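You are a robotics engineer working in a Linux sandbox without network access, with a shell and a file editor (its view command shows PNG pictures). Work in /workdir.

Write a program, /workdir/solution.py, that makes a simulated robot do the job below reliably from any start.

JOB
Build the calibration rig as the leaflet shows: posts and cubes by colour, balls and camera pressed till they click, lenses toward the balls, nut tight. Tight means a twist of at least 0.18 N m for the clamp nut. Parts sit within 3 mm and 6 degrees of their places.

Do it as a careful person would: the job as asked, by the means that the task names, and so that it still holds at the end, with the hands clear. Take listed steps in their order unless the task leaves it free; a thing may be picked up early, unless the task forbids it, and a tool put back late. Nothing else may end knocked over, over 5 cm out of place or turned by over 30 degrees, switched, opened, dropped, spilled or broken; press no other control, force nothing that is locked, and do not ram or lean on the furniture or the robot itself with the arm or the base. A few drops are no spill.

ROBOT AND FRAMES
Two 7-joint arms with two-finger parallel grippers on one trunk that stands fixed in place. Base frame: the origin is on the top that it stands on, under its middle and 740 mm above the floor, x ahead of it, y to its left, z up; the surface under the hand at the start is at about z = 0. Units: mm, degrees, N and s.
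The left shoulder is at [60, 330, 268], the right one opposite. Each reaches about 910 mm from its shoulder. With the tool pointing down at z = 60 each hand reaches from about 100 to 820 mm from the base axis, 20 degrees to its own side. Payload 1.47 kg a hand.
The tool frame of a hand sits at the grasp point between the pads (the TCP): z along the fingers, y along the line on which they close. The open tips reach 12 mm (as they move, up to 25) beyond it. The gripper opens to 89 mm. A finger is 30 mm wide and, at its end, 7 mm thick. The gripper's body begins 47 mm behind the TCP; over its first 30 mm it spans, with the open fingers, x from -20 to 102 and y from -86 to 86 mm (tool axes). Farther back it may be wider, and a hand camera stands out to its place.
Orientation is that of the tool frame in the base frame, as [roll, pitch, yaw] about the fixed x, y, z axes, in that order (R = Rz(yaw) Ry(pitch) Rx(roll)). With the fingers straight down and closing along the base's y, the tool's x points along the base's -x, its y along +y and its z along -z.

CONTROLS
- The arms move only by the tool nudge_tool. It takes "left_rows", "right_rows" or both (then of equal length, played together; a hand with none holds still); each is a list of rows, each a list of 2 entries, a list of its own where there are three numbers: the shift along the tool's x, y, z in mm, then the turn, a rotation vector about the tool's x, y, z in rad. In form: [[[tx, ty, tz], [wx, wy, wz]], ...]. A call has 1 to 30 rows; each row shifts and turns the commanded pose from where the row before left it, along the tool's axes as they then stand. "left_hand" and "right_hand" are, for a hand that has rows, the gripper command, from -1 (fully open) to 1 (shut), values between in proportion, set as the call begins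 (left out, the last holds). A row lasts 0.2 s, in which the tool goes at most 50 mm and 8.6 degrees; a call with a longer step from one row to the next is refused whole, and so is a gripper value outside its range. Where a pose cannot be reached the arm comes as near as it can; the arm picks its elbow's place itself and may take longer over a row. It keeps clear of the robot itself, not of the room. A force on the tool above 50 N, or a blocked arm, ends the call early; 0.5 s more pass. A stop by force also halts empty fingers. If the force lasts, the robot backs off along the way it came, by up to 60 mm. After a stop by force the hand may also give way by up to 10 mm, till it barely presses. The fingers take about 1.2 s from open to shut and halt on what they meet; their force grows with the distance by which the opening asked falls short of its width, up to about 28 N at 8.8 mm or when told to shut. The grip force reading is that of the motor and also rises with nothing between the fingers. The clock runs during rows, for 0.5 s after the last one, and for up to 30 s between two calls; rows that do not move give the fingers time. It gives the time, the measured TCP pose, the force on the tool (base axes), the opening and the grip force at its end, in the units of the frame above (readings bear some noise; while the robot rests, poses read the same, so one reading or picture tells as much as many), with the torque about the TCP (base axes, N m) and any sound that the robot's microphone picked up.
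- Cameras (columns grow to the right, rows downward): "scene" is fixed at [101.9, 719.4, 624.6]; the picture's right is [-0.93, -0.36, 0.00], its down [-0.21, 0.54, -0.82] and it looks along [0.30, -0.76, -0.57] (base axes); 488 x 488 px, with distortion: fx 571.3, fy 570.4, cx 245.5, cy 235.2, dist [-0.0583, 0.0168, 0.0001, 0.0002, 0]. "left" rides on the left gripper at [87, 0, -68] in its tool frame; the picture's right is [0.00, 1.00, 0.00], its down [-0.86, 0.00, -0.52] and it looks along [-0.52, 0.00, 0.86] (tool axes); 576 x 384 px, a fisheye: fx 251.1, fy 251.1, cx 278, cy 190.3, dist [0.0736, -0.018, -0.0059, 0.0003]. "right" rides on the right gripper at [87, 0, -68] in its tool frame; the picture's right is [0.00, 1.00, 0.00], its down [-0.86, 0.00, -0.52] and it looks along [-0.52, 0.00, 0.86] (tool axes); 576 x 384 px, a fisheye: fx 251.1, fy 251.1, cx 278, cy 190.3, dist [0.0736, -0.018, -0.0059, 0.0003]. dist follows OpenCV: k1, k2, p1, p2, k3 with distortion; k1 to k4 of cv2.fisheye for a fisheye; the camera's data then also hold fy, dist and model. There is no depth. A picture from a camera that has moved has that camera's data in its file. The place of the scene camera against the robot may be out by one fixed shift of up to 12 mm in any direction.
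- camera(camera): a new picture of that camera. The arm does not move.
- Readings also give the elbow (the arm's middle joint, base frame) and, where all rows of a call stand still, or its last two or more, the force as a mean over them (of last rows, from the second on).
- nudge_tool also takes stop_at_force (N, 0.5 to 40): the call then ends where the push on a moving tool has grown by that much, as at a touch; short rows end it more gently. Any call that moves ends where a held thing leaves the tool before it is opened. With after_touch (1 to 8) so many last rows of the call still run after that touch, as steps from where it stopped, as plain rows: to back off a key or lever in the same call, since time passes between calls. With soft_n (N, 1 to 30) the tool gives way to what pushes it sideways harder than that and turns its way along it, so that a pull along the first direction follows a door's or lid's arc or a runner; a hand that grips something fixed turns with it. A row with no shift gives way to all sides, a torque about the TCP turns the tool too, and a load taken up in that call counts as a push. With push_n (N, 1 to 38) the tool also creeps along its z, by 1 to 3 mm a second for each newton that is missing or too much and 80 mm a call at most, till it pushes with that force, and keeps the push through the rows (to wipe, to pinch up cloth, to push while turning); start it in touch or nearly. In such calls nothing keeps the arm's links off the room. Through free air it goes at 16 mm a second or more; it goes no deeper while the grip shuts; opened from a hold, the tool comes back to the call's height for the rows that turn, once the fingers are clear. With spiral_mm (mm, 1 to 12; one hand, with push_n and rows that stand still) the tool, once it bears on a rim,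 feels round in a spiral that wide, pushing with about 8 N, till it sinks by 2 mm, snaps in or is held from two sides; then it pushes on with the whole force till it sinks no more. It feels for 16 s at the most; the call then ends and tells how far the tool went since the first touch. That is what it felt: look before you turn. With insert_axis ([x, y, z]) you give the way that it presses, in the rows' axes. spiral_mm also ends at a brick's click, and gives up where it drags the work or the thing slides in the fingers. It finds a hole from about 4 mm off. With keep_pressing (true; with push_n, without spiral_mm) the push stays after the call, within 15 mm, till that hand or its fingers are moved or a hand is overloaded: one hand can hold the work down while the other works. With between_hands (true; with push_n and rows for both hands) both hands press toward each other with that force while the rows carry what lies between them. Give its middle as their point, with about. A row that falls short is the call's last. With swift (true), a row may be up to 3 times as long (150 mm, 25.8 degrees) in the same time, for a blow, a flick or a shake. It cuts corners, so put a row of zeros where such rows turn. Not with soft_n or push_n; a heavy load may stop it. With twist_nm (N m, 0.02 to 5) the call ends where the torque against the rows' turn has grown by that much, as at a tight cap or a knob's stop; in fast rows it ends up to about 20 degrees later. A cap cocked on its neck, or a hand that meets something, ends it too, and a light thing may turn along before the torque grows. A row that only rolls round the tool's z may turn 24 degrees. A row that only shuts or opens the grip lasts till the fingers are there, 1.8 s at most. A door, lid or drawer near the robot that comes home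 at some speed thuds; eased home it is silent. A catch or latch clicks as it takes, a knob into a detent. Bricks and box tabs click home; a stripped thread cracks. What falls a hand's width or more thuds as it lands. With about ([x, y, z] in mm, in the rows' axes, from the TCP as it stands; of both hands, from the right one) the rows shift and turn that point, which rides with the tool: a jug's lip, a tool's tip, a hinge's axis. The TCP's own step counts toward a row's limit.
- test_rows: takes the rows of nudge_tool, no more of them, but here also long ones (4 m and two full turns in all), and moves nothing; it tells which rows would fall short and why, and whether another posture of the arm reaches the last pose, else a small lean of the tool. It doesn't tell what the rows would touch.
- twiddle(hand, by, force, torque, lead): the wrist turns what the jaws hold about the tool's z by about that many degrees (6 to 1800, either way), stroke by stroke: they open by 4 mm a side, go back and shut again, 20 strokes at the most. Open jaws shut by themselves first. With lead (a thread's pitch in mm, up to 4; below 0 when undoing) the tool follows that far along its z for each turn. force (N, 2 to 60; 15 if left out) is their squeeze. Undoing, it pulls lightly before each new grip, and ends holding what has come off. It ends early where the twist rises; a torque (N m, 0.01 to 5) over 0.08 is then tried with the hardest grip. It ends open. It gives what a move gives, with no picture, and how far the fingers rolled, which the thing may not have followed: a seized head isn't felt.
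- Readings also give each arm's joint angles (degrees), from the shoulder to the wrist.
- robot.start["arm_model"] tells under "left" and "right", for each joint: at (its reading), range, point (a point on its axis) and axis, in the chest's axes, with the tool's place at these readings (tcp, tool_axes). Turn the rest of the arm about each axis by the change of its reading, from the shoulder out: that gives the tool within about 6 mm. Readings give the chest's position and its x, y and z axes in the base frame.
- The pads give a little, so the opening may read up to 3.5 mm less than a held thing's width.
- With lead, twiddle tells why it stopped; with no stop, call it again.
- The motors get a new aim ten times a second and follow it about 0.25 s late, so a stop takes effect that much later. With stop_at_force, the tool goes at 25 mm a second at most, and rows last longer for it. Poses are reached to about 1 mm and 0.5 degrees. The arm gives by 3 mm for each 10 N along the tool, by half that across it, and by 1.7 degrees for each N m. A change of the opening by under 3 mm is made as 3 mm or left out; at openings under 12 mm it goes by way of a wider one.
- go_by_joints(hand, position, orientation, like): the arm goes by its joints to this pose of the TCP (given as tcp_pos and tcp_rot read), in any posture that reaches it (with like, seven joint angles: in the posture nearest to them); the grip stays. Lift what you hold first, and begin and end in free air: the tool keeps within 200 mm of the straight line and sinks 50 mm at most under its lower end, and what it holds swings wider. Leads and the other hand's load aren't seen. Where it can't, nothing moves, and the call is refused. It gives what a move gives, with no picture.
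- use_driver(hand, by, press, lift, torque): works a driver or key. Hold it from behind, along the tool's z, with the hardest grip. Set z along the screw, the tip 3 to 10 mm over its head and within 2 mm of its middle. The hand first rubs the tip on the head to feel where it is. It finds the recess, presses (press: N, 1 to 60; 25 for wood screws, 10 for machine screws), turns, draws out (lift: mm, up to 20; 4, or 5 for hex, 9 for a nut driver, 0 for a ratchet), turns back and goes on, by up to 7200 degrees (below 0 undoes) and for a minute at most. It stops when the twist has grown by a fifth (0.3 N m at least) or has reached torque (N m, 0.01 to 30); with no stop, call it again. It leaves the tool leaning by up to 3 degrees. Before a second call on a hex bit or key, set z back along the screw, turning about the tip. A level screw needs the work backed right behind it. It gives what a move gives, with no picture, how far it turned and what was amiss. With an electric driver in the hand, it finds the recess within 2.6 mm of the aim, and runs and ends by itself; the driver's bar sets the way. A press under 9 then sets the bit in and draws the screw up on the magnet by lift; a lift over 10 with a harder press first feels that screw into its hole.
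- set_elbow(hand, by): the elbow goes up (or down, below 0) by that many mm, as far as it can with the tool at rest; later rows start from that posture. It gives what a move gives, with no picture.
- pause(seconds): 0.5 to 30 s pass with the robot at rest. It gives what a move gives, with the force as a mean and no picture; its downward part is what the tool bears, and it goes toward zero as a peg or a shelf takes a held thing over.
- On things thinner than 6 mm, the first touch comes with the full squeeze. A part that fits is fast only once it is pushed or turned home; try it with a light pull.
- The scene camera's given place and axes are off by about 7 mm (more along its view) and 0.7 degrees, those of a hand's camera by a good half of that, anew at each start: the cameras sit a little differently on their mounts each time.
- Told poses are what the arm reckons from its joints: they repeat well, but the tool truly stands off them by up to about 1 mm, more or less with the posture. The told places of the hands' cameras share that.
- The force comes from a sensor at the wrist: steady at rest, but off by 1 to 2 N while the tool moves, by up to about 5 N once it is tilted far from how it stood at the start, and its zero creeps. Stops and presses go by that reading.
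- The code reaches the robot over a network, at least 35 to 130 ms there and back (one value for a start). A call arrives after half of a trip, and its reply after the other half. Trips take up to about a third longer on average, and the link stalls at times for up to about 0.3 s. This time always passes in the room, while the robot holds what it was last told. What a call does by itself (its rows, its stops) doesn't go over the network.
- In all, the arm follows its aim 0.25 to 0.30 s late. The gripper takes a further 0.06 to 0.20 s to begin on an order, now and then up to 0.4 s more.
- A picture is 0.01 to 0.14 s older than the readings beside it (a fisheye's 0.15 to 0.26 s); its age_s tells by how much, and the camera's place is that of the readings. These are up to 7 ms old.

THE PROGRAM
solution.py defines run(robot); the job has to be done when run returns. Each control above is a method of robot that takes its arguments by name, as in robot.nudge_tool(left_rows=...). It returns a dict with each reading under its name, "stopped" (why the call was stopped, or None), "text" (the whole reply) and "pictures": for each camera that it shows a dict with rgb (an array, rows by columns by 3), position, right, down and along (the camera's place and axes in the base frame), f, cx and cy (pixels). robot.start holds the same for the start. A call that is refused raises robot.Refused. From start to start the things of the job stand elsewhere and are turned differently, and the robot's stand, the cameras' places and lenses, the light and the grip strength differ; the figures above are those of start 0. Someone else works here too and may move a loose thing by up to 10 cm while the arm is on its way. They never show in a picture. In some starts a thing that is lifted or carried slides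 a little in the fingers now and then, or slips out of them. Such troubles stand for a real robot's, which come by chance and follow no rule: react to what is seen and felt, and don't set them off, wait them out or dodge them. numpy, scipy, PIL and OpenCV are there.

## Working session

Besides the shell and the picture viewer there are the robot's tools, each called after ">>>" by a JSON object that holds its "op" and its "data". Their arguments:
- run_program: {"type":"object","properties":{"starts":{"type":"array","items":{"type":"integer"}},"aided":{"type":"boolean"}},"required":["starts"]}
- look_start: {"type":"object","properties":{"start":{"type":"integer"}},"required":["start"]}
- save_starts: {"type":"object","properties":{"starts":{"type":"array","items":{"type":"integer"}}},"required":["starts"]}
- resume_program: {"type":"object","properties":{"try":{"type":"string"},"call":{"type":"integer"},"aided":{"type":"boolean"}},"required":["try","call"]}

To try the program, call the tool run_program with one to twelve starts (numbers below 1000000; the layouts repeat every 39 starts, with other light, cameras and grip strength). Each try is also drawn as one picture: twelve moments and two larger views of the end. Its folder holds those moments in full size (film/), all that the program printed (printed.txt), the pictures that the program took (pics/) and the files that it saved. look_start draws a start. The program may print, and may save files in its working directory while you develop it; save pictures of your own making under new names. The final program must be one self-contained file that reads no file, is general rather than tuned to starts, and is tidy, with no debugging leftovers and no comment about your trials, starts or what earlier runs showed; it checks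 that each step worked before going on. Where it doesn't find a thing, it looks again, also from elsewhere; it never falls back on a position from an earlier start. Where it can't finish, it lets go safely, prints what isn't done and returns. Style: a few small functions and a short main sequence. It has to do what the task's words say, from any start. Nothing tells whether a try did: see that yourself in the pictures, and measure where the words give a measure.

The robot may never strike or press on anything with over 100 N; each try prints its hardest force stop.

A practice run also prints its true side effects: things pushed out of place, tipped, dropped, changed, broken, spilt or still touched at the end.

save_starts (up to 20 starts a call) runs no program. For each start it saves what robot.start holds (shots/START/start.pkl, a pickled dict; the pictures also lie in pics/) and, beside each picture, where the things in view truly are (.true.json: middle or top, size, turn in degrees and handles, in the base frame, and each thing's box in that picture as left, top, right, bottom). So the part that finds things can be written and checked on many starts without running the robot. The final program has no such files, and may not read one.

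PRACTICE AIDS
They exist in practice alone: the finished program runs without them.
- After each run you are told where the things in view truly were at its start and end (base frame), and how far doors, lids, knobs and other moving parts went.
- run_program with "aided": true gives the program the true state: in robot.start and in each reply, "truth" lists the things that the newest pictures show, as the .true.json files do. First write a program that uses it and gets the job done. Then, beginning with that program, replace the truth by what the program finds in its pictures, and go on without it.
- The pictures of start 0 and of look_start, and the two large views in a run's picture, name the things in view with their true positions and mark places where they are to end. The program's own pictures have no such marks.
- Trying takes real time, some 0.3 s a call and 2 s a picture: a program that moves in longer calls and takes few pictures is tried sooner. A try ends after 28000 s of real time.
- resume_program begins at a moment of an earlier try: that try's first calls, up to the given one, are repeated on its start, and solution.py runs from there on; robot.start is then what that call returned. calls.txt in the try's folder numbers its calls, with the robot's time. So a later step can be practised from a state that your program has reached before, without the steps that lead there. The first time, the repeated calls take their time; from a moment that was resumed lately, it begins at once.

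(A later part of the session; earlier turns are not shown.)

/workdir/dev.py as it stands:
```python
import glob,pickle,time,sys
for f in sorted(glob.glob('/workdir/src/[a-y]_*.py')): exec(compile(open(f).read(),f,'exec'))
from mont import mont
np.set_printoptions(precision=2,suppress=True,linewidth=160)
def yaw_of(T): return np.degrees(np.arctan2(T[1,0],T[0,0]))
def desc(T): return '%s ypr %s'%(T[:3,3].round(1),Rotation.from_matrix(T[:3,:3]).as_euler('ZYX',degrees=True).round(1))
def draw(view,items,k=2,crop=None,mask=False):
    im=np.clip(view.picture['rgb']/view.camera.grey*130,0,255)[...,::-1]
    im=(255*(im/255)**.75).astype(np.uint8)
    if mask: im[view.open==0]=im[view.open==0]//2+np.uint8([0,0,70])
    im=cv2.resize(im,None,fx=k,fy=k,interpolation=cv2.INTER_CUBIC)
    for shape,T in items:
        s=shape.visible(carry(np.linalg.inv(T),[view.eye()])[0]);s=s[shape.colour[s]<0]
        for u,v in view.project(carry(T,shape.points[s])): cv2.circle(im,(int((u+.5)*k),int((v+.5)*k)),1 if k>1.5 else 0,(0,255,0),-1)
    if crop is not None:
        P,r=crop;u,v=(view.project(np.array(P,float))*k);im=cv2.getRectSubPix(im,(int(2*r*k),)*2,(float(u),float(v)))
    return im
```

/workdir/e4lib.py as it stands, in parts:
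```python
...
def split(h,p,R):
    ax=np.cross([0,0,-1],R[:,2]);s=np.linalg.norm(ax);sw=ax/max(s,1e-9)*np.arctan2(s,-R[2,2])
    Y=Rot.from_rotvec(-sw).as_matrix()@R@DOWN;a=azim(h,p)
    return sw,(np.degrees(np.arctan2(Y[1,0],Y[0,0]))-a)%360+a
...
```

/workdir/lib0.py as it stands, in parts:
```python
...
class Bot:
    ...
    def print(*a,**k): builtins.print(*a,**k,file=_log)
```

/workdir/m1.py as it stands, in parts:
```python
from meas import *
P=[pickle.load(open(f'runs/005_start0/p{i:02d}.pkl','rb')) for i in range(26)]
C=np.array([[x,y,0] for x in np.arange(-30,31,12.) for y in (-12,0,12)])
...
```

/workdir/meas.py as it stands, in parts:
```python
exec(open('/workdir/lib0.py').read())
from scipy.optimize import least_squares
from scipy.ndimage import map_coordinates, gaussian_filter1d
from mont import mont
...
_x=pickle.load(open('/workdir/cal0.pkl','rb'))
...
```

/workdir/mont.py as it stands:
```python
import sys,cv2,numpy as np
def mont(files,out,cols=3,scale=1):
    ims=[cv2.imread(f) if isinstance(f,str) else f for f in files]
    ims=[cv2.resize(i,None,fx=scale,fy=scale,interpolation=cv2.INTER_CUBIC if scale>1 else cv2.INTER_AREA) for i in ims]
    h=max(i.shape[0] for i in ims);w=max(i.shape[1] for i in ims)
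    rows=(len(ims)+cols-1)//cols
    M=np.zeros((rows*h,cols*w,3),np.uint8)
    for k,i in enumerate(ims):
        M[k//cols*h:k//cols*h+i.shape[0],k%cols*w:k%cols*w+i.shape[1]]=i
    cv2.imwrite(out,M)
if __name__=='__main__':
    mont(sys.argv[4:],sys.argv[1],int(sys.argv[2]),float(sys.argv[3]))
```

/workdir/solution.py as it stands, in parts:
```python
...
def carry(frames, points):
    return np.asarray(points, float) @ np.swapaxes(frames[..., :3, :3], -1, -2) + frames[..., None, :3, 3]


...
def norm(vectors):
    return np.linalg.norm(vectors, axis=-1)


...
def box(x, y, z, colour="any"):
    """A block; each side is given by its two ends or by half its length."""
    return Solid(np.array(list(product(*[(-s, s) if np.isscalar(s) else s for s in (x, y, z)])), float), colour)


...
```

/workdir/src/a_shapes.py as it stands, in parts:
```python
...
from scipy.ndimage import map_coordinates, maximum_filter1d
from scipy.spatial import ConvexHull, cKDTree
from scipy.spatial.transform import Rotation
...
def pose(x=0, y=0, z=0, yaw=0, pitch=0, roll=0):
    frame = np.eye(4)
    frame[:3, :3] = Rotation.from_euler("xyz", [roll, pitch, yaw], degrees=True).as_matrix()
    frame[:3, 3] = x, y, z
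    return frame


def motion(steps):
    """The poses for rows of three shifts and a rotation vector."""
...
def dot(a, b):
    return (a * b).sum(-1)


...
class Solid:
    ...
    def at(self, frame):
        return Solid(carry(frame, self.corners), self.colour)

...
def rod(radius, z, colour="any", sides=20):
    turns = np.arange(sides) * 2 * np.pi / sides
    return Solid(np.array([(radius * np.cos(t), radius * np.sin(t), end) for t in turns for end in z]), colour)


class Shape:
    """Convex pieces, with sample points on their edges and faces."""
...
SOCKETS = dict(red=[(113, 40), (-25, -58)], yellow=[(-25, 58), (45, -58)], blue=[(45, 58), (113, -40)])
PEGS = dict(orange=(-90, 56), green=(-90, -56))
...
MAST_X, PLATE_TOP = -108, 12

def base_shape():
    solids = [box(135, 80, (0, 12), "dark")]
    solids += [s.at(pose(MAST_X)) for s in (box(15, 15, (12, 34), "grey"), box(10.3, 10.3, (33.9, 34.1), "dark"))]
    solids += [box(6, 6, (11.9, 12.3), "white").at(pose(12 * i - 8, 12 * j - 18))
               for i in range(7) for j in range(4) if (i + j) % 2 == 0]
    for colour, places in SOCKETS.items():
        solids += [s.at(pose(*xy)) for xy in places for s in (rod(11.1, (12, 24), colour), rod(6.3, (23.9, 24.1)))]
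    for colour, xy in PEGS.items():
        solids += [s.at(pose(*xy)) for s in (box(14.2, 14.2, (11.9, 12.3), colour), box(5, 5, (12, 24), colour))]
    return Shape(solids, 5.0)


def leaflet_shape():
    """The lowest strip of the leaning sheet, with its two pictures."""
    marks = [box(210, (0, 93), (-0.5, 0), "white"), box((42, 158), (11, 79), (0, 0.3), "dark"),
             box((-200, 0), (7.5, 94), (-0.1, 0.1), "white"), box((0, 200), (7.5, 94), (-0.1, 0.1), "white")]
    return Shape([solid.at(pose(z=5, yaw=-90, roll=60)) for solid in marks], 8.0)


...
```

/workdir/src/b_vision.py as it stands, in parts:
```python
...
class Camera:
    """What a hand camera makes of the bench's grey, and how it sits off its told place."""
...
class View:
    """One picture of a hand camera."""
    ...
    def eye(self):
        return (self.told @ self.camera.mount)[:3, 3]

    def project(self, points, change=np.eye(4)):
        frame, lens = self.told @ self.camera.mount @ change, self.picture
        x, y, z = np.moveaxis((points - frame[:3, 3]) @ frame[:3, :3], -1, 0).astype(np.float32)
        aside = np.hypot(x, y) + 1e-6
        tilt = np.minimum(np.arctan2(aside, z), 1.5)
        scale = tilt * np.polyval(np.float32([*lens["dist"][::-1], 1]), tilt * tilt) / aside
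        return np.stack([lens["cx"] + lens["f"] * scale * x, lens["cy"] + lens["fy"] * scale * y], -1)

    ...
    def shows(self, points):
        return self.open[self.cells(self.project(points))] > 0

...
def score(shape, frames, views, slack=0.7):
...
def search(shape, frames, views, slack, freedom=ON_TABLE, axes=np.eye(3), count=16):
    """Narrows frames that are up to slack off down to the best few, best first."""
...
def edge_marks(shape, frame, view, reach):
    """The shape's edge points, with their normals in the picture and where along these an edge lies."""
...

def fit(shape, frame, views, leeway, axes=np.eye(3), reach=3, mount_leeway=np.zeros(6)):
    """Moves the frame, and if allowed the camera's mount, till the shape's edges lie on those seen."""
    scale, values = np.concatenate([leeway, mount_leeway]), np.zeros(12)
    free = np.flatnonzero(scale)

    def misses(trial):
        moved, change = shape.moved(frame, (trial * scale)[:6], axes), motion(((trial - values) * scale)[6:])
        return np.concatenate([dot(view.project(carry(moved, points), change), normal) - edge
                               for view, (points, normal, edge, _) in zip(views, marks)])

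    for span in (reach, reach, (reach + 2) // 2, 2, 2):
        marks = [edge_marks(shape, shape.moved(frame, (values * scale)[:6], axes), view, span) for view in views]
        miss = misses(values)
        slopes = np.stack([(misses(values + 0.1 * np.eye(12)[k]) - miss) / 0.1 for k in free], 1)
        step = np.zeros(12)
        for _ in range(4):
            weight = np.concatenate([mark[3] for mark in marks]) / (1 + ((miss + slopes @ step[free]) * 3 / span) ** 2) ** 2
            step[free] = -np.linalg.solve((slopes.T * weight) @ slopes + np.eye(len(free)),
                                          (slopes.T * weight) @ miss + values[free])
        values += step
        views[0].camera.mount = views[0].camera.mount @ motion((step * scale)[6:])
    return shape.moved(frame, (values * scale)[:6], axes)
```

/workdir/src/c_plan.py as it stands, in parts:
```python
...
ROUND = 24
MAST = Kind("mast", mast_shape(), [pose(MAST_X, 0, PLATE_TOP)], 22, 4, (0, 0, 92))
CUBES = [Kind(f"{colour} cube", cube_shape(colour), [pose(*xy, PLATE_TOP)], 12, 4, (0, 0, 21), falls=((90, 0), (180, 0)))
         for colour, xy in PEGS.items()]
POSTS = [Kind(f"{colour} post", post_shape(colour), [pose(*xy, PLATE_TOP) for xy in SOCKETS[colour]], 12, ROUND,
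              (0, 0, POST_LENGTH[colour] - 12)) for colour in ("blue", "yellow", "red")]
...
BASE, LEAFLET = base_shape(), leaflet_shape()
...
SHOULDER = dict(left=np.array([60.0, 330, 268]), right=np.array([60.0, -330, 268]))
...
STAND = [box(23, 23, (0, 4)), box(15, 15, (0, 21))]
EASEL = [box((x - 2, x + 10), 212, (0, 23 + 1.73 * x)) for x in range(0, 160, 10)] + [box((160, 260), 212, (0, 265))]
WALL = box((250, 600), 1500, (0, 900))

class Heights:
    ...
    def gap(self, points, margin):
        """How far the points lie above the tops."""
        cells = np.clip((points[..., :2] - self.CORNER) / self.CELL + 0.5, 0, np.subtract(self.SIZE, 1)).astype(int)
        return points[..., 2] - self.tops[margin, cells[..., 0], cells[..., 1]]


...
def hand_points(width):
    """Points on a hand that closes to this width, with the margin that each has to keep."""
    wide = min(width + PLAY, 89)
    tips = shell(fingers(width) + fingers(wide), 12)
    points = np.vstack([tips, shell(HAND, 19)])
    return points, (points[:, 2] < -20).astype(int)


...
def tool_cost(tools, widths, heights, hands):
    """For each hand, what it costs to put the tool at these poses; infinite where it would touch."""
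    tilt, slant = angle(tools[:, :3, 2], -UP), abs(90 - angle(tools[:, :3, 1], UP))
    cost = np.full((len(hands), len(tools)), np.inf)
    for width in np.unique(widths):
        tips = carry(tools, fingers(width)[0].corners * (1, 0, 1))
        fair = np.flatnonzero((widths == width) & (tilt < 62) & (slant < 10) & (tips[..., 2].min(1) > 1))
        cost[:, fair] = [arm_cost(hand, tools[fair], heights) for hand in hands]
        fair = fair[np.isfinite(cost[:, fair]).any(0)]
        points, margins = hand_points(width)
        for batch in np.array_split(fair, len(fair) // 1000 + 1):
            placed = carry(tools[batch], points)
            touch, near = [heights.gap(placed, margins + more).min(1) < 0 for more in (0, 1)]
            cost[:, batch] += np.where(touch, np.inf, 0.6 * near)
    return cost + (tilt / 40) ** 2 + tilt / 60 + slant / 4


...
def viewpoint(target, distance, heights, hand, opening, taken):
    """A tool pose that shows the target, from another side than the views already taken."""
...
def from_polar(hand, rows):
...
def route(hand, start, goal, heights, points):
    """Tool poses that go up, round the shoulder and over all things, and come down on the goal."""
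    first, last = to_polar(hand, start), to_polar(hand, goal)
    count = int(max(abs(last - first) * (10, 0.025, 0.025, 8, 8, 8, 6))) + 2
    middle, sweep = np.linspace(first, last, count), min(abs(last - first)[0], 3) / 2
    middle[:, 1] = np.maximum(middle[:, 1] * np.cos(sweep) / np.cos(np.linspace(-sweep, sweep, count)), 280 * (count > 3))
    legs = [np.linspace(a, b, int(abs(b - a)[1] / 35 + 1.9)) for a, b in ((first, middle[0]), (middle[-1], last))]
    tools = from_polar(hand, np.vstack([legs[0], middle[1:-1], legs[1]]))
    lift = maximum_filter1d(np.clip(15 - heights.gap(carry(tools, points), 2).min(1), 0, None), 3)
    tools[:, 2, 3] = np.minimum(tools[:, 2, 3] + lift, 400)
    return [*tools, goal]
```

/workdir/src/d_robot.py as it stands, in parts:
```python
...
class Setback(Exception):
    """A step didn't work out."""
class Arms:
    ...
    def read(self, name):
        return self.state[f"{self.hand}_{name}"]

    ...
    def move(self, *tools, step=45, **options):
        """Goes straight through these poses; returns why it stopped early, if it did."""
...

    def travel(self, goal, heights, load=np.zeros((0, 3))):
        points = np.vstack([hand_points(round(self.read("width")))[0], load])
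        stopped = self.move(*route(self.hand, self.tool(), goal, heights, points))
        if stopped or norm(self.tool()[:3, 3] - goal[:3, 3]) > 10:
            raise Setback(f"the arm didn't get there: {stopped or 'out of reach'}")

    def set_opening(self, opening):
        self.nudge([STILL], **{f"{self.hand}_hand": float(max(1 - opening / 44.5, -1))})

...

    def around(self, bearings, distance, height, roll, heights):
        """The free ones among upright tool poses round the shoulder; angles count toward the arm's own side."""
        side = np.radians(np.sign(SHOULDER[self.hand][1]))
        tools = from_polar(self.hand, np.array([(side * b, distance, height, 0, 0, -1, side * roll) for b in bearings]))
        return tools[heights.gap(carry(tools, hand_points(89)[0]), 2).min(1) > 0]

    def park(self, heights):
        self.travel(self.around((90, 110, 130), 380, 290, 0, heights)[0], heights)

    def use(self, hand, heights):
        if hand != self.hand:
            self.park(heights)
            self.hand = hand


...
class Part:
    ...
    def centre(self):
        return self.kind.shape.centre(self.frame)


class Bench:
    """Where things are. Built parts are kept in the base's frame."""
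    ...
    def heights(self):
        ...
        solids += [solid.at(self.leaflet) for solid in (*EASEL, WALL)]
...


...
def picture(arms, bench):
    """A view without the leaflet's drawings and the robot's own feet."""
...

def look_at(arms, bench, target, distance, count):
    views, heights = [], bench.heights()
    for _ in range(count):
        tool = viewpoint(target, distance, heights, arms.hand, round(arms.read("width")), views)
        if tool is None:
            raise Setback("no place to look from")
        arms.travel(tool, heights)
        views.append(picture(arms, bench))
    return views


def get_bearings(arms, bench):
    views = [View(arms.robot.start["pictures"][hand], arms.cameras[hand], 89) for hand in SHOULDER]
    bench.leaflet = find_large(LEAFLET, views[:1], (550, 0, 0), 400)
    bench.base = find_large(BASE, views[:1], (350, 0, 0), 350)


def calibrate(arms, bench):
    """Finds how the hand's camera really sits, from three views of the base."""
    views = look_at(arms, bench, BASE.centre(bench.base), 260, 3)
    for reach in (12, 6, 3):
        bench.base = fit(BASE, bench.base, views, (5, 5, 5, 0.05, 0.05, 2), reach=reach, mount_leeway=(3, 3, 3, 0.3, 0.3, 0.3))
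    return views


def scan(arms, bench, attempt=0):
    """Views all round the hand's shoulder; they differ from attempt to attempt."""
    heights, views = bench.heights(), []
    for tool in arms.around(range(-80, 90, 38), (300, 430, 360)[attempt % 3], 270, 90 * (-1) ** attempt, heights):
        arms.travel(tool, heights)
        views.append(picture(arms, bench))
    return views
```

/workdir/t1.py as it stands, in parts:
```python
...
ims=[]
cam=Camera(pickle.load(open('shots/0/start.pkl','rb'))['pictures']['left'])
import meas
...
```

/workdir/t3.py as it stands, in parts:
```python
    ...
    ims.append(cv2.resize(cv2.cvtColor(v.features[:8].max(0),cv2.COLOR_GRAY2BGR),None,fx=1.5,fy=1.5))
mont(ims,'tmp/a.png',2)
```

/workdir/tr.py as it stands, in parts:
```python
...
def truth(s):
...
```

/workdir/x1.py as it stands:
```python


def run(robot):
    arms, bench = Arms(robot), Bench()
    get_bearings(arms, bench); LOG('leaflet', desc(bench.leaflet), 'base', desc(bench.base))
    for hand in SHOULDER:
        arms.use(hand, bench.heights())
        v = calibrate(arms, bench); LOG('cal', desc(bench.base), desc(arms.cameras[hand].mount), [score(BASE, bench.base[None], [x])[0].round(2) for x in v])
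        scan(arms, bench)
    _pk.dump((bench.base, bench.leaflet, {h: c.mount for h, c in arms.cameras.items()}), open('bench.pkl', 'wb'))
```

```bash
cd /workdir && cat > ed.py <<'E'
def sub(f,*pairs):
    f='/workdir/src/'+f;s=open(f).read()
    for a,b in zip(pairs[::2],pairs[1::2]):
        assert s.count(a)==1,(s.count(a),a)
        s=s.replace(a,b)
    open(f,'w').write(s)
def between(f,a,b,new):
    f='/workdir/src/'+f;s=open(f).read();i=s.index(a);j=s.index(b,i+1) if b else len(s)
    open(f,'w').write(s[:i]+new+s[j:])
E
python - <<'E'
from ed import *
sub('c_plan.py',' + [box((160, 260), 212, (0, 265))]','','box((250, 600), 1500','box((165, 600), 1500',
'''    return [*tools, goal]''','''    return [*tools, goal] if heights.gap(carry(tools, points), 0).min() > 0 else None''',
'and come down on the goal."""','and come down on the goal; or None."""',
'''            cost[:, batch] += np.where(touch, np.inf, 0.6 * near)''','''            walled = heights.gap(placed, 2).min(1) < -300
            cost[:, batch] += np.where(touch | walled, np.inf, 0.6 * near)''')
between('d_robot.py','    def travel(','    def set_opening','''    def way_to(self, goal, heights, load=np.zeros((0, 3))):
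        return route(self.hand, self.tool(), goal, heights, np.vstack([hand_points(round(self.read("width")))[0], load]))

    def travel(self, goal, heights, *load):
        way = self.way_to(goal, heights, *load)
        stopped = self.move(*way) if way else "no free way"
        if stopped or norm(self.tool()[:3, 3] - goal[:3, 3]) > 10:
            raise Setback(f"the arm didn't get there: {stopped or 'out of reach'}")

''')
between('d_robot.py','    def around(','    def use(','''    def around(self, bearings, distance, height, roll, heights):
        """Those upright poses round the shoulder that the hand can get to; angles count toward its own side."""
        side = np.radians(np.sign(SHOULDER[self.hand][1]))
        tools = from_polar(self.hand, np.array([(side * b, distance, height, 0, 0, -1, side * roll) for b in bearings]))
        return (tool for tool in tools if self.way_to(tool, heights))

    def park(self, heights):
        for distance, roll in ((380, 0), (300, -90)):
            for tool in self.around(range(90, -31, -15), distance, 290, roll, heights):
                return self.travel(tool, heights)

''')
between('d_robot.py','    def park(','    def use(','''    def park(self, heights):
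        for tool in self.around(range(90, -46, -15), 360, 290, 0, heights):
            return self.travel(tool, heights)

''')
sub('d_robot.py','270, 90 * (-1) ** attempt','270, -90 * (-1) ** attempt')
E
cat src/[a-d]_*.py src/z_debug.py x1.py > solution.py
```

```text
(no output)
```

>>> {"op": "run_program", "data": {"starts": [0,17,4,8,18,3], "aided": true}}

```text
start 0: the program ran to its end; ended at 113 s after 56 calls; force stops 0; side effects: none; picture: runs/014_start0/film.png
truly, at the start (base frame, mm): rig base middle [300.0, -13.0, 17.0], turned -16.0 degrees; red post middle [392.0, -342.0, 29.0], turned -90.0 degrees; yellow post middle [392.0, -238.0, 39.0], turned -90.0 degrees; blue post middle [448.0, -290.0, 49.0], turned -90.0 degrees; red post middle [392.0, -290.0, 29.0], turned -90.0 degrees; blue post middle [448.0, -342.0, 49.0], turned -90.0 degrees; yellow post middle [448.0, -238.0, 39.0], turned -90.0 degrees; green tag cube middle [274.0, 199.0, 17.0], turned -115.0 degrees; orange tag cube middle [396.0, 254.0, 17.0], turned -39.0 degrees; camera mast middle [460.0, 170.0, 66.0], turned -90.0 degrees; camera bracket middle [127.0, 208.0, 9.0], turned -114.0 degrees; marker ball middle [186.0, -163.0, 11.0], turned 66.0 degrees; marker ball middle [177.0, -215.0, 11.0], turned 77.0 degrees; marker ball middle [216.0, -321.0, 11.0], turned 2.0 degrees; marker ball middle [362.0, -236.0, 11.0], turned -21.0 degrees; marker ball middle [328.0, -290.0, 19.0], turned -90.0 degrees
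truly, at the end (base frame, mm): rig base middle [300.0, -13.0, 17.0], turned -16.0 degrees; red post middle [392.0, -342.0, 29.0], turned -90.0 degrees; yellow post middle [392.0, -238.0, 39.0], turned -90.0 degrees; blue post middle [448.0, -290.0, 49.0], turned -90.0 degrees; red post middle [392.0, -290.0, 29.0], turned -90.0 degrees; blue post middle [448.0, -342.0, 49.0], turned -90.0 degrees; yellow post middle [448.0, -238.0, 39.0], turned -90.0 degrees; green tag cube middle [274.0, 199.0, 17.0], turned -115.0 degrees; orange tag cube middle [396.0, 254.0, 17.0], turned -39.0 degrees; camera mast middle [460.0, 170.0, 66.0], turned -90.0 degrees; camera bracket middle [127.0, 208.0, 9.0], turned -114.0 degrees; marker ball middle [186.0, -163.0, 11.0], turned 66.0 degrees; marker ball middle [177.0, -215.0, 11.0], turned 77.0 degrees; marker ball middle [216.0, -321.0, 11.0], turned 2.0 degrees; marker ball middle [362.0, -236.0, 11.0], turned -21.0 degrees; marker ball middle [328.0, -290.0, 19.0], turned -90.0 degrees

start 17: the program ran to its end; ended at 101 s after 46 calls; force stops 0; side effects: none; picture: runs/014_start17/film.png
truly, at the start (base frame, mm): rig base middle [398.0, -66.0, 17.0], turned -68.0 degrees; red post middle [590.0, -318.0, 29.0], turned -45.0 degrees; yellow post middle [516.0, -245.0, 39.0], turned -45.0 degrees; blue post middle [593.0, -242.0, 49.0], turned -45.0 degrees; red post middle [553.0, -281.0, 29.0], turned -45.0 degrees; blue post middle [629.0, -279.0, 49.0], turned -45.0 degrees; yellow post middle [556.0, -205.0, 39.0], turned -45.0 degrees; green tag cube middle [168.0, -151.0, 17.0], turned 26.0 degrees; orange tag cube middle [41.0, -121.0, 17.0], turned -65.0 degrees; camera mast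 middle [276.0, 92.0, 66.0], turned -45.0 degrees; camera bracket middle [123.0, 35.0, 9.0], turned -124.0 degrees; marker ball middle [270.0, -341.0, 11.0], turned -153.0 degrees; marker ball middle [468.0, -366.0, 19.0], turned -45.0 degrees; marker ball middle [393.0, -492.0, 11.0], turned 78.0 degrees; marker ball middle [471.0, -290.0, 19.0], turned -45.0 degrees; marker ball middle [508.0, -327.0, 19.0], turned -45.0 degrees
truly, at the end (base frame, mm): rig base middle [398.0, -66.0, 17.0], turned -68.0 degrees; red post middle [590.0, -318.0, 29.0], turned -45.0 degrees; yellow post middle [516.0, -245.0, 39.0], turned -45.0 degrees; blue post middle [593.0, -242.0, 49.0], turned -45.0 degrees; red post middle [553.0, -281.0, 29.0], turned -45.0 degrees; blue post middle [629.0, -279.0, 49.0], turned -45.0 degrees; yellow post middle [556.0, -205.0, 39.0], turned -45.0 degrees; green tag cube middle [168.0, -151.0, 17.0], turned 26.0 degrees; orange tag cube middle [41.0, -121.0, 17.0], turned -65.0 degrees; camera mast middle [276.0, 92.0, 66.0], turned -45.0 degrees; camera bracket middle [123.0, 35.0, 9.0], turned -124.0 degrees; marker ball middle [270.0, -341.0, 11.0], turned -153.0 degrees; marker ball middle [468.0, -366.0, 19.0], turned -45.0 degrees; marker ball middle [393.0, -492.0, 11.0], turned 78.0 degrees; marker ball middle [471.0, -290.0, 19.0], turned -45.0 degrees; marker ball middle [508.0, -327.0, 19.0], turned -45.0 degrees

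start 4: the program ran to its end; ended at 110 s after 55 calls; force stops 0; side effects: none; picture: runs/014_start4/film.png
truly, at the start (base frame, mm): rig base middle [291.0, 72.0, 17.0], turned -180.0 degrees; red post middle [292.0, -242.0, 29.0], turned -90.0 degrees; yellow post middle [292.0, -138.0, 39.0], turned -90.0 degrees; blue post middle [348.0, -190.0, 49.0], turned -90.0 degrees; red post middle [292.0, -190.0, 29.0], turned -90.0 degrees; blue post middle [348.0, -242.0, 49.0], turned -90.0 degrees; yellow post middle [348.0, -138.0, 39.0], turned -90.0 degrees; green tag cube middle [133.0, 233.0, 17.0], turned -111.0 degrees; orange tag cube middle [195.0, 302.0, 17.0], turned -107.0 degrees; camera mast middle [360.0, 270.0, 66.0], turned -90.0 degrees; camera bracket middle [297.0, 380.0, 9.0], turned 160.0 degrees; marker ball middle [74.0, -57.0, 11.0], turned -90.0 degrees; marker ball middle [103.0, -225.0, 11.0], turned -67.0 degrees; marker ball middle [47.0, -143.0, 11.0], turned -95.0 degrees; marker ball middle [228.0, -138.0, 19.0], turned -90.0 degrees; marker ball middle [254.0, -185.0, 12.0], turned 89.0 degrees
truly, at the end (base frame, mm): rig base middle [291.0, 72.0, 17.0], turned -180.0 degrees; red post middle [292.0, -242.0, 29.0], turned -90.0 degrees; yellow post middle [292.0, -138.0, 39.0], turned -90.0 degrees; blue post middle [348.0, -190.0, 49.0], turned -90.0 degrees; red post middle [292.0, -190.0, 29.0], turned -90.0 degrees; blue post middle [348.0, -242.0, 49.0], turned -90.0 degrees; yellow post middle [348.0, -138.0, 39.0], turned -90.0 degrees; green tag cube middle [133.0, 233.0, 17.0], turned -111.0 degrees; orange tag cube middle [195.0, 302.0, 17.0], turned -107.0 degrees; camera mast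 middle [360.0, 270.0, 66.0], turned -90.0 degrees; camera bracket middle [297.0, 380.0, 9.0], turned 160.0 degrees; marker ball middle [228.0, -138.0, 19.0], turned -90.0 degrees; marker ball middle [254.0, -185.0, 12.0], turned 89.0 degrees; marker ball middle [259.0, -309.0, 11.0], turned -47.0 degrees; clamp nut middle [268.0, 234.0, 9.0], turned 124.0 degrees; stereo camera middle [506.0, 367.0, 15.0], turned 44.0 degrees

start 8: the program ran to its end; ended at 130 s after 57 calls; force stops 0; side effects: none; picture: runs/014_start8/film.png
truly, at the start (base frame, mm): rig base middle [358.0, 227.0, 17.0], turned -97.0 degrees; red post middle [342.0, -92.0, 29.0], turned -90.0 degrees; yellow post middle [342.0, 12.0, 39.0], turned -90.0 degrees; blue post middle [398.0, -40.0, 49.0], turned -90.0 degrees; red post middle [342.0, -40.0, 29.0], turned -90.0 degrees; blue post middle [398.0, -92.0, 49.0], turned -90.0 degrees; yellow post middle [398.0, 12.0, 39.0], turned -90.0 degrees; green tag cube middle [189.0, 356.0, 17.0], turned -42.0 degrees; orange tag cube middle [120.0, 582.0, 17.0], turned -28.0 degrees; camera mast middle [410.0, 420.0, 66.0], turned -90.0 degrees; camera bracket middle [340.0, 556.0, 9.0], turned -124.0 degrees; marker ball middle [132.0, 190.0, 11.0], turned -102.0 degrees; marker ball middle [4.0, 97.0, 11.0], turned -67.0 degrees; marker ball middle [118.0, -153.0, 11.0], turned 107.0 degrees; marker ball middle [223.0, 154.0, 11.0], turned -139.0 degrees; marker ball middle [278.0, -40.0, 19.0], turned -90.0 degrees
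truly, at the end (base frame, mm): rig base middle [358.0, 227.0, 17.0], turned -97.0 degrees; red post middle [342.0, -92.0, 29.0], turned -90.0 degrees; yellow post middle [342.0, 12.0, 39.0], turned -90.0 degrees; blue post middle [398.0, -40.0, 49.0], turned -90.0 degrees; red post middle [342.0, -40.0, 29.0], turned -90.0 degrees; blue post middle [398.0, -92.0, 49.0], turned -90.0 degrees; yellow post middle [398.0, 12.0, 39.0], turned -90.0 degrees; green tag cube middle [189.0, 356.0, 17.0], turned -42.0 degrees; orange tag cube middle [120.0, 582.0, 17.0], turned -28.0 degrees; camera mast middle [410.0, 420.0, 66.0], turned -90.0 degrees; camera bracket middle [340.0, 556.0, 9.0], turned -124.0 degrees; marker ball middle [132.0, 190.0, 11.0], turned -102.0 degrees; marker ball middle [4.0, 97.0, 11.0], turned -67.0 degrees; marker ball middle [118.0, -153.0, 11.0], turned 107.0 degrees; marker ball middle [223.0, 154.0, 11.0], turned -139.0 degrees; marker ball middle [278.0, -40.0, 19.0], turned -90.0 degrees

start 18: the program ran to its end; ended at 122 s after 58 calls; force stops 0; side effects: none; picture: runs/014_start18/film.png
truly, at the start (base frame, mm): rig base middle [461.0, 38.0, 17.0], turned -85.0 degrees; red post middle [392.0, -242.0, 29.0], turned -90.0 degrees; yellow post middle [392.0, -138.0, 39.0], turned -90.0 degrees; blue post middle [448.0, -190.0, 49.0], turned -90.0 degrees; red post middle [392.0, -190.0, 29.0], turned -90.0 degrees; blue post middle [448.0, -242.0, 49.0], turned -90.0 degrees; yellow post middle [448.0, -138.0, 39.0], turned -90.0 degrees; green tag cube middle [304.0, 131.0, 17.0], turned -59.0 degrees; orange tag cube middle [152.0, 246.0, 17.0], turned 93.0 degrees; camera mast middle [460.0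, 270.0, 66.0], turned -90.0 degrees; camera bracket middle [332.0, 341.0, 9.0], turned 9.0 degrees; marker ball middle [185.0, -160.0, 11.0], turned 104.0 degrees; marker ball middle [272.0, -190.0, 19.0], turned -90.0 degrees; marker ball middle [167.0, -244.0, 11.0], turned 74.0 degrees; marker ball middle [328.0, -138.0, 19.0], turned -90.0 degrees; marker ball middle [328.0, -190.0, 19.0], turned -90.0 degrees
truly, at the end (base frame, mm): rig base middle [461.0, 38.0, 17.0], turned -85.0 degrees; red post middle [392.0, -242.0, 29.0], turned -90.0 degrees; yellow post middle [392.0, -138.0, 39.0], turned -90.0 degrees; blue post middle [448.0, -190.0, 49.0], turned -90.0 degrees; red post middle [392.0, -190.0, 29.0], turned -90.0 degrees; blue post middle [448.0, -242.0, 49.0], turned -90.0 degrees; yellow post middle [448.0, -138.0, 39.0], turned -90.0 degrees; green tag cube middle [304.0, 131.0, 17.0], turned -59.0 degrees; orange tag cube middle [152.0, 246.0, 17.0], turned 93.0 degrees; camera mast middle [460.0, 270.0, 66.0], turned -90.0 degrees; camera bracket middle [332.0, 341.0, 9.0], turned 9.0 degrees; marker ball middle [185.0, -160.0, 11.0], turned 104.0 degrees; marker ball middle [272.0, -190.0, 19.0], turned -90.0 degrees; marker ball middle [167.0, -244.0, 11.0], turned 74.0 degrees; marker ball middle [328.0, -138.0, 19.0], turned -90.0 degrees; marker ball middle [328.0, -190.0, 19.0], turned -90.0 degrees

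start 3: the program ran to its end; ended at 115 s after 55 calls; force stops 0; side effects: none; picture: runs/014_start3/film.png
truly, at the start (base frame, mm): rig base middle [455.0, -55.0, 17.0], turned -89.0 degrees; red post middle [392.0, -342.0, 29.0], turned -90.0 degrees; yellow post middle [392.0, -238.0, 39.0], turned -90.0 degrees; blue post middle [448.0, -290.0, 49.0], turned -90.0 degrees; red post middle [392.0, -290.0, 29.0], turned -90.0 degrees; blue post middle [448.0, -342.0, 49.0], turned -90.0 degrees; yellow post middle [448.0, -238.0, 39.0], turned -90.0 degrees; green tag cube middle [246.0, 176.0, 17.0], turned -88.0 degrees; orange tag cube middle [327.0, 286.0, 17.0], turned 168.0 degrees; camera mast middle [460.0, 170.0, 66.0], turned -90.0 degrees; camera bracket middle [172.0, 30.0, 9.0], turned 125.0 degrees; marker ball middle [150.0, -260.0, 11.0], turned -127.0 degrees; marker ball middle [272.0, -290.0, 19.0], turned -90.0 degrees; marker ball middle [180.0, -321.0, 11.0], turned -14.0 degrees; marker ball middle [328.0, -238.0, 19.0], turned -90.0 degrees; marker ball middle [353.0, -324.0, 13.0], turned 85.0 degrees
truly, at the end (base frame, mm): rig base middle [455.0, -55.0, 17.0], turned -89.0 degrees; red post middle [392.0, -342.0, 29.0], turned -90.0 degrees; yellow post middle [392.0, -238.0, 39.0], turned -90.0 degrees; blue post middle [448.0, -290.0, 49.0], turned -90.0 degrees; red post middle [392.0, -290.0, 29.0], turned -90.0 degrees; blue post middle [448.0, -342.0, 49.0], turned -90.0 degrees; yellow post middle [448.0, -238.0, 39.0], turned -90.0 degrees; green tag cube middle [246.0, 176.0, 17.0], turned -88.0 degrees; orange tag cube middle [327.0, 286.0, 17.0], turned 168.0 degrees; camera mast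 middle [460.0, 170.0, 66.0], turned -90.0 degrees; camera bracket middle [172.0, 30.0, 9.0], turned 125.0 degrees; marker ball middle [150.0, -260.0, 11.0], turned -127.0 degrees; marker ball middle [272.0, -290.0, 19.0], turned -90.0 degrees; marker ball middle [180.0, -321.0, 11.0], turned -14.0 degrees; marker ball middle [328.0, -238.0, 19.0], turned -90.0 degrees; marker ball middle [353.0, -324.0, 13.0], turned 85.0 degrees
```

```bash
cd /workdir; for d in $(ls -d runs/014*); do grep " cal " $d/log.txt | sed 's/np.float64//g' | cut -c1-220; tail -1 $d/log.txt; done; python -c "
import pickle;print(pickle.load(open('cal0.pkl','rb')).round(2))"
```

```text
  23 cal [300.3 -13.   -0.3] [-16.8  -0.1  -0. ] [ 1.  -0.8  2.1] [ 0.6  0.2 -0.4] [(0.48), (0.55), (0.52)]
  59 cal [300.7 -12.9   1.3] [-16.3  -0.2   0. ] [-2.   2.   2.5] [-0.3  0.1 -0.5] [(0.5), (0.5), (0.43)]
  75   #56 PIC 15 scan<_run_code
  24 cal [397.8 -66.3   0.7] [-68.4  -0.1  -0. ] [-0.4 -1.   0.8] [ 0.5 -0.6 -0.5] [(0.53), (0.54), (0.4)]
  52 cal [398.6 -66.5  -1.5] [-68.2  -0.2  -0. ] [ 2.7 -3.1  1.7] [ 0.2 -0.7 -0.5] [(0.52), (0.53), (0.41)]
  69   #46 PIC 12 scan<_run_code
  24 cal [465.8  33.7  15. ] [-85.3  -0.   -0. ] [  1.   17.1 -20.9] [ 0.6 -0.2  0.5] [(-0.2), (-0.28), (0.44)]
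  61 cal [467.6  29.2  -1. ] [-84.5   0.    0. ] [-1.7 -5.2 -2.4] [-0.2  0.1  0.1] [(-0.21), (-0.03), (-0.6)]
  78   #58 PIC 15 scan<_run_code
  23 cal [454.2 -55.3  -1. ] [-89.1  -0.   -0. ] [0.2 1.8 8.6] [ 0.1 -0.6 -0.2] [(0.48), (0.55), (0.45)]
  59 cal [454.  -55.5  -0.3] [-89.3  -0.1  -0. ] [-0.2 -2.7  6.2] [ 0.2 -0.3 -0.4] [(0.54), (0.51), (0.48)]
  75   #55 PIC 15 scan<_run_code
  21 cal [291.2  71.9   1.2] [179.9  -0.   -0. ] [-1.8 -1.6 -8. ] [ 0.3 -0.4 -0.5] [(0.55), (0.49), (0.46)]
  54 cal [290.8  71.7   2.1] [-178.9   -0.1   -0. ] [-0.1 -1.9  5.7] [-0.1  0.6 -0.8] [(0.52), (0.45), (0.49)]
  72   #55 PIC 15 scan<_run_code
  27 cal [357.9 227.4   3.1] [-97.7  -0.    0.1] [-3.3 -2.3 -9.9] [ 0.  -0.5 -0.7] [(0.55), (0.45), (0.51)]
  64 cal [358.2 227.    1.3] [-97.5  -0.    0. ] [-1.  -2.6 -8.7] [-0.3  0.  -0.5] [(0.49), (0.56), (0.59)]
  82   #57 PIC 15 scan<_run_code
[ 3.27210e+02 -2.10500e+01  2.01298e+03 -1.64100e+01 -1.78376e+03
  1.39000e+00 -0.00000e+00  2.10000e+00 -2.30000e-01  1.50000e-01
  1.50000e-01 -2.78000e+00  3.73000e+00  3.89000e+00  5.00000e-02
  3.20000e-01 -1.20000e-01]
```

```bash
cd /workdir && cat >> dev.py <<'E'
class Cam: pass
def load(d):
    d=glob.glob('/workdir/runs/'+d)[0] if not d.startswith(('runs','/')) else d
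    M=pickle.load(open(d+'/meta.pkl','rb'));fs=[f for f in sorted(glob.glob(d+'/pics/*.png'),key=lambda f:int(f.split('/')[-1].split('_')[0])) if '/000_' not in f]
    for m,f in zip(M,fs): m['file']=f
    return M
def mkview(m,cam=None):
    if cam is None: cam=Cam();cam.grey=m['grey'];cam.mount=m['mount']
    v=View(dict(m['pic'],rgb=cv2.imread(m['file'])[...,::-1].copy()),cam,m['width']);v.m=m;return v
E
cat > t6.py <<'E'
from dev import *
import meas,collections
cam=Camera(pickle.load(open('shots/0/start.pkl','rb'))['pictures']['left']);cam.mount=motion(meas._x[5:11])
V=[View(pickle.load(open(f'runs/005_start0/p{i:02d}.pkl','rb')),cam,89) for i in range(10)]
B=pose(300.42,-13.15,0,-16.4)
print(desc(fit(BASE,B,V,(3,3,3,1,1,1))))
for v in V: print(desc(np.linalg.inv(B)@fit(BASE,B,[v],(3,3,3,1,1,1))))
for k,s in enumerate(BASE.solids):
    if 3<k<16 and k not in(9,10): continue
    sh=Shape([s],1.5);F=fit(sh,B,V,(3,3,3,0,0,0),reach=2)
    r=[]
    for v in V:
        P,n,e,w=edge_marks(sh,F,v,2);uv=v.project(carry(F,P));sg=np.sign(dot(uv-v.project(sh.centre(F)),n));r+=list(((e-dot(uv,n))*sg*norm(v.eye()-sh.centre(F))/251)[w>.5])
    print(k,s.colour,sh.middle,(np.linalg.inv(B)@F)[:3,3],'grow',np.percentile(r,[25,50,75]))
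mont([draw(V[9],[(BASE,B)],3)[:800]],'tmp/a.png',1)
E
OMP_NUM_THREADS=1 python t6.py | tr -s ' '
```

```text
[300.4 -13. -0. ] ypr [-16.4 -0.3 -0. ]
[-0.2 0.3 -1.3] ypr [-0. 0.2 -0.3]
[ 0.1 0.2 -0. ] ypr [-0. -0.4 -0.2]
[-0.4 0.1 -0.3] ypr [-0. -0.3 -0.1]
[-0.2 0.3 -0. ] ypr [-0.1 -0.2 0.1]
[-0.1 0. 0.1] ypr [-0. -0.4 -0. ]
[-0.1 0.2 -0.8] ypr [0. 0.1 0.2]
[-0. 0.1 -0.4] ypr [-0.1 -0.2 -0.3]
[-0. -0.4 -0.7] ypr [ 0. -0. 0.1]
[-0.1 0.4 0.4] ypr [ 0. -0.2 0.4]
[-0. 0.1 -0.2] ypr [ 0. -0.3 0. ]
0 dark [0. 0. 6.] [-0.32 0.16 -1.24] grow [-0.2 -0.01 0.17]
1 grey [-108. 0. 23.] [0.27 0.05 0.24] grow [-0.28 0.17 0.45]
2 dark [-108. 0. 34.] [-0.28 -0.09 -1.48] grow [-0.29 -0.09 0.08]
3 white [ -8. -18. 12.1] [ 0.06 0.31 -0.15] grow [-0.14 0. 0.13]
9 white [28. -6. 12.1] [-0.12 0.19 -0.14] grow [-0.16 -0.03 0.07]
10 white [28. 18. 12.1] [-0.1 0.01 -0.07] grow [-0.14 -0.02 0.09]
16 white [64. 6. 12.1] [-0.43 0.06 -0.19] grow [-0.06 0.06 0.17]
17 red [113. 40. 18.] [-0.12 0.08 1.89] grow [-0.18 0.04 0.25]
18 any [113. 40. 24.] [-0.14 0.09 1.14] grow [-0.24 0. 0.21]
19 red [-25. -58. 18.] [-0.17 0.11 1.93] grow [-0.21 0.04 0.22]
20 any [-25. -58. 24.] [0.12 0.12 1.75] grow [-0.17 0.1 0.31]
21 yellow [-25. 58. 18.] [-0.06 0.09 2.02] grow [-0.11 0.11 0.33]
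22 any [-25. 58. 24.] [-0.05 0.12 1.48] grow [-0.28 -0.1 0.07]
23 yellow [ 45. -58. 18.] [-0.11 0.09 1.9 ] grow [-0.2 0.06 0.22]
24 any [ 45. -58. 24.] [-0.16 -0.01 1.13] grow [-0.16 -0. 0.13]
25 blue [45. 58. 18.] [-0.09 0.02 1.94] grow [-0.29 -0.03 0.2 ]
26 any [45. 58. 24.] [-0.1 0.12 1.13] grow [-0.17 0.07 0.28]
27 blue [113. -40. 18.] [-0.18 0.08 1.7 ] grow [-0.12 0.05 0.27]
28 any [113. -40. 24.] [-0.15 0.01 0.86] grow [-0.13 0.04 0.26]
29 orange [-90. 56. 12.1] [-0.05 0.18 0.29] grow [-0.12 0.02 0.2 ]
30 orange [-90. 56. 18.] [-0.25 0.29 1.68] grow [-0.37 0.01 0.44]
31 green [-90. -56. 12.1] [-0.09 0.18 0.42] grow [-0.16 -0.01 0.14]
32 green [-90. -56. 18.] [-0.11 0.07 1.96] grow [-0.46 -0.12 0.24]
```

View /workdir/tmp/a.png

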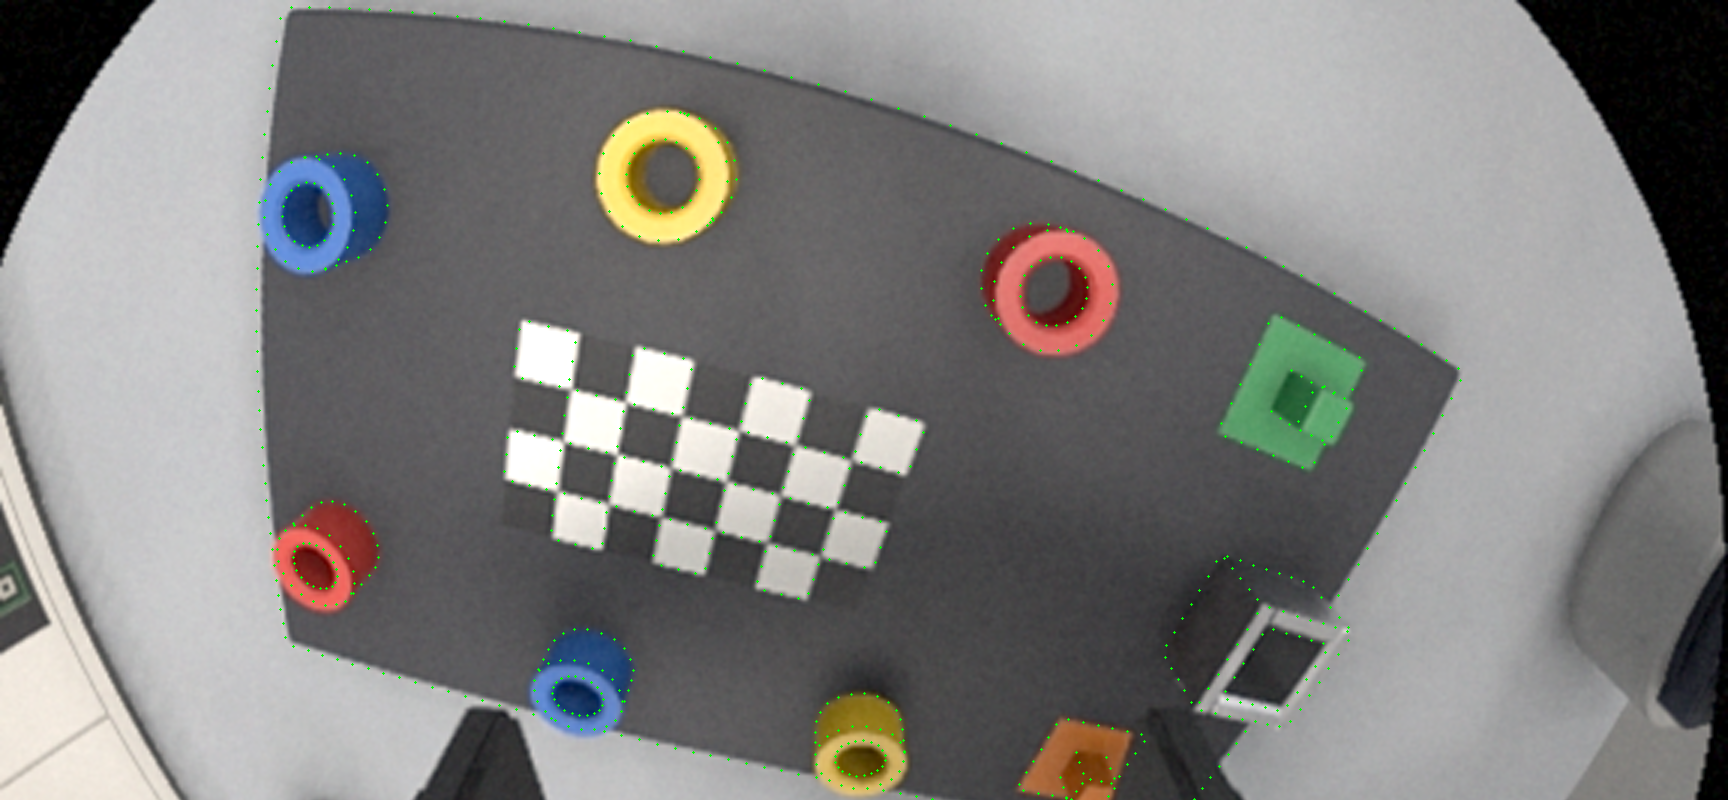

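```bash
cd /workdir && python - <<'E'
from ed import *
between('a_shapes.py','def base_shape','def leaflet_shape','''def base_shape():
    solids = [box(134.6, 79.6, (0, 12), "dark"), box(15.1, 15.1, (12, 34), "grey").at(pose(MAST_X))]
    solids += [box(6, 6, (11.9, 12.3), "white").at(pose(12 * i - 8, 12 * j - 18))
               for i in range(7) for j in range(4) if (i + j) % 2 == 0]
    solids += [rod(11.2, (12, 26), colour).at(pose(*xy)) for colour in SOCKETS for xy in SOCKETS[colour]]
    for colour, xy in PEGS.items():
        solids += [s.at(pose(*xy)) for s in (box(14.2, 14.2, (11.9, 12.6), colour), box(5, 5, (12, 26), colour))]
    return Shape(solids, 5.0)


''')
sub('a_shapes.py','from scipy.spatial import','from scipy.optimize import least_squares\nfrom scipy.spatial import')
sub('c_plan.py','PLATE_TOP)], 12, 4','PLATE_TOP)], 14, 4','SOCKETS[colour]], 12, ROUND','SOCKETS[colour]], 14, ROUND')
between('b_vision.py','def fit(',None,'''def fit(shape, frame, views, leeway, axes=np.eye(3), reach=3):
    """Moves the frame, within about the leeway, till the shape's edges lie on those seen."""
    def misses(trial):
        moved = shape.moved(frame, trial * leeway, axes)
        return np.concatenate([dot(view.project(carry(moved, points)), normal) - edge
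                               for view, (points, normal, edge, _) in zip(views, marks)])

    values = np.zeros(6)
    for span in (reach, reach, 2, 2):
        marks = [edge_marks(shape, shape.moved(frame, values * leeway, axes), view, span) for view in views]
        miss, step = misses(values), np.zeros(6)
        slopes = np.stack([(misses(values + nudge) - miss) / 0.1 for nudge in 0.1 * np.eye(6)], 1)
        for _ in range(5):
            weight = np.concatenate([mark[3] for mark in marks]) / (1 + ((miss + slopes @ step) * 2 / span) ** 2) ** 2
            step = -np.linalg.solve((slopes.T * weight) @ slopes + np.eye(6), (slopes.T * weight) @ miss + values)
        values = values + step
    return shape.moved(frame, values * leeway, axes)


def fit_mount(shape, frames, views):
    """The camera's mount and the one frame that explain where the shape appears in each view."""
    points = [shape.corners[view.shows(carry(frame, shape.corners))] for frame, view in zip(frames, views)]

    def misses(values):
        common, change = frames[0] @ motion(values[6:]), motion(values[:6])
        pixels = [(view.project(carry(common, shown), change) - view.project(carry(frame, shown))).ravel()
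                  for frame, view, shown in zip(frames, views, points)]
        return np.concatenate([*pixels, values[:6] * np.repeat([0.5, 5], 3), 2000 * common[2, :2]])

    values = least_squares(lambda x: misses(x - 10), np.full(12, 10.0), diff_step=1e-3).x - 10
    return views[0].camera.mount @ motion(values[:6]), frames[0] @ motion(values[6:])
''')
between('d_robot.py','def calibrate(','def scan(','''def calibrate(arms, bench):
    """Finds how the hand's camera really sits, from views of the base."""
    views = []
    for x in (-60, 70, 0):
        views = look_at(arms, bench, carry(bench.base, [(x, 0, 12)])[0], 250, views)
    solve_calibration(bench, views)
    return views


def solve_calibration(bench, views):
    for slack in (10, 1):
        frames = [search(BASE, bench.base[None], [view], slack, np.array([1, 1, 1, 0.05, 0.05, 0.2]))[0] for view in views]
        frames = [fit(BASE, frame, [view], (5, 5, 5, 1, 1, 1), reach=4) for frame, view in zip(frames, views)]
        views[0].camera.mount, bench.base = fit_mount(BASE, frames, views)


''')
between('d_robot.py','def look_at(','def get_bearings','''def look_at(arms, bench, target, distance, views=()):
    """These views and one more of the target."""
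    heights = bench.heights()
    tool = viewpoint(target, distance, heights, arms.hand, round(arms.read("width")), views)
    if tool is None:
        raise Setback("no place to look from")
    arms.travel(tool, heights)
    return [*views, picture(arms, bench)]


''')
E
cat > t7.py <<'E'
from dev import *
from tr import truth
for d in sorted(glob.glob('runs/014*')):
    s=int(d.split('start')[1]);M=load(d)
    tb=[x for x in truth(s) if x['name']=='rig base'][0]
    for h in SHOULDER:
        ms=[m for m in M if m['hand']==h and 'calib' in m['who']];cam=Cam();cam.grey=ms[0]['grey'];cam.mount=np.eye(4)
        V=[mkview(m,cam) for m in ms];b=Bench();b.base=pose(tb['centre'][0]+6,tb['centre'][1]-6,0,tb['yaw']);t=time.time()
        solve_calibration(b,V);print(s,h,desc(b.base),desc(cam.mount),np.array([score(BASE,b.base[None],[v])[0] for v in V]),'%.1f'%(time.time()-t))
E
OMP_NUM_THREADS=1 python t7.py | tr -s ' '
```

```text
0 left [300.2 -13. -0.4] ypr [-16.6 0. -0. ] [ 1.6 -0.2 2.4] ypr [ 0.4 0.1 -0.3] [0.49 0.55 0.46] 1.6
0 right [300.6 -12.9 1.8] ypr [-16.4 -0. -0. ] [-1.4 3.6 2.3] ypr [-0.3 -0. -0.2] [0.49 0.57 0.42] 0.6
17 left [397.7 -66.1 0.7] ypr [-67.9 0. -0. ] [-1.3 0.6 1. ] ypr [ 0. -0.3 -0.2] [0.54 0.53 0.42] 0.5
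17 right [398.6 -66.2 -1.2] ypr [-68. -0. 0.] [ 1.1 -1.8 1.5] ypr [ 0.2 -0.3 -0.3] [0.54 0.5 0.46] 0.6
18 left [461. 37.5 0.2] ypr [-84.4 -0. 0. ] [ 0.8 0.9 -12.3] ypr [0. 0.7 0.1] [0.5 0.5 0.41] 0.6
18 right [460.6 37.7 -0.5] ypr [-85.1 -0. -0. ] [2. 7.1 6.1] ypr [ 0.4 0. -0.2] [0.51 0.58 0.52] 0.6
3 left [454.1 -55.2 -0.9] ypr [-88.8 -0. -0. ] [-0.6 2.5 8.7] ypr [-0.1 -0.3 -0.1] [0.55 0.49 0.44] 0.6
3 right [454.1 -55.4 -0.6] ypr [-89.1 -0. -0. ] [-0.1 -2.4 6.9] ypr [ 0.1 -0.3 -0.3] [0.51 0.53 0.44] 0.6
4 left [291.3 71.9 0. ] ypr [179.6 0. -0. ] [-1.6 -1.3 -6.7] ypr [ 0.6 -0.5 -0.3] [0.56 0.54 0.42] 0.6
4 right [290.9 71.6 2. ] ypr [-179.1 0. -0. ] [ 0.9 -1. 5.9] ypr [-0.1 0.3 -0.6] [0.55 0.57 0.52] 0.6
8 left [358. 227.2 1.4] ypr [-97.2 -0. 0. ] [-4.7 -3.1 -7.9] ypr [-0.2 -0.1 -0.7] [0.53 0.5 0.47] 0.6
8 right [358.2 227.1 0.9] ypr [-97.5 -0. -0. ] [-1.1 -1.5 -7.9] ypr [-0.4 0. -0.2] [0.55 0.58 0.53] 0.6
```

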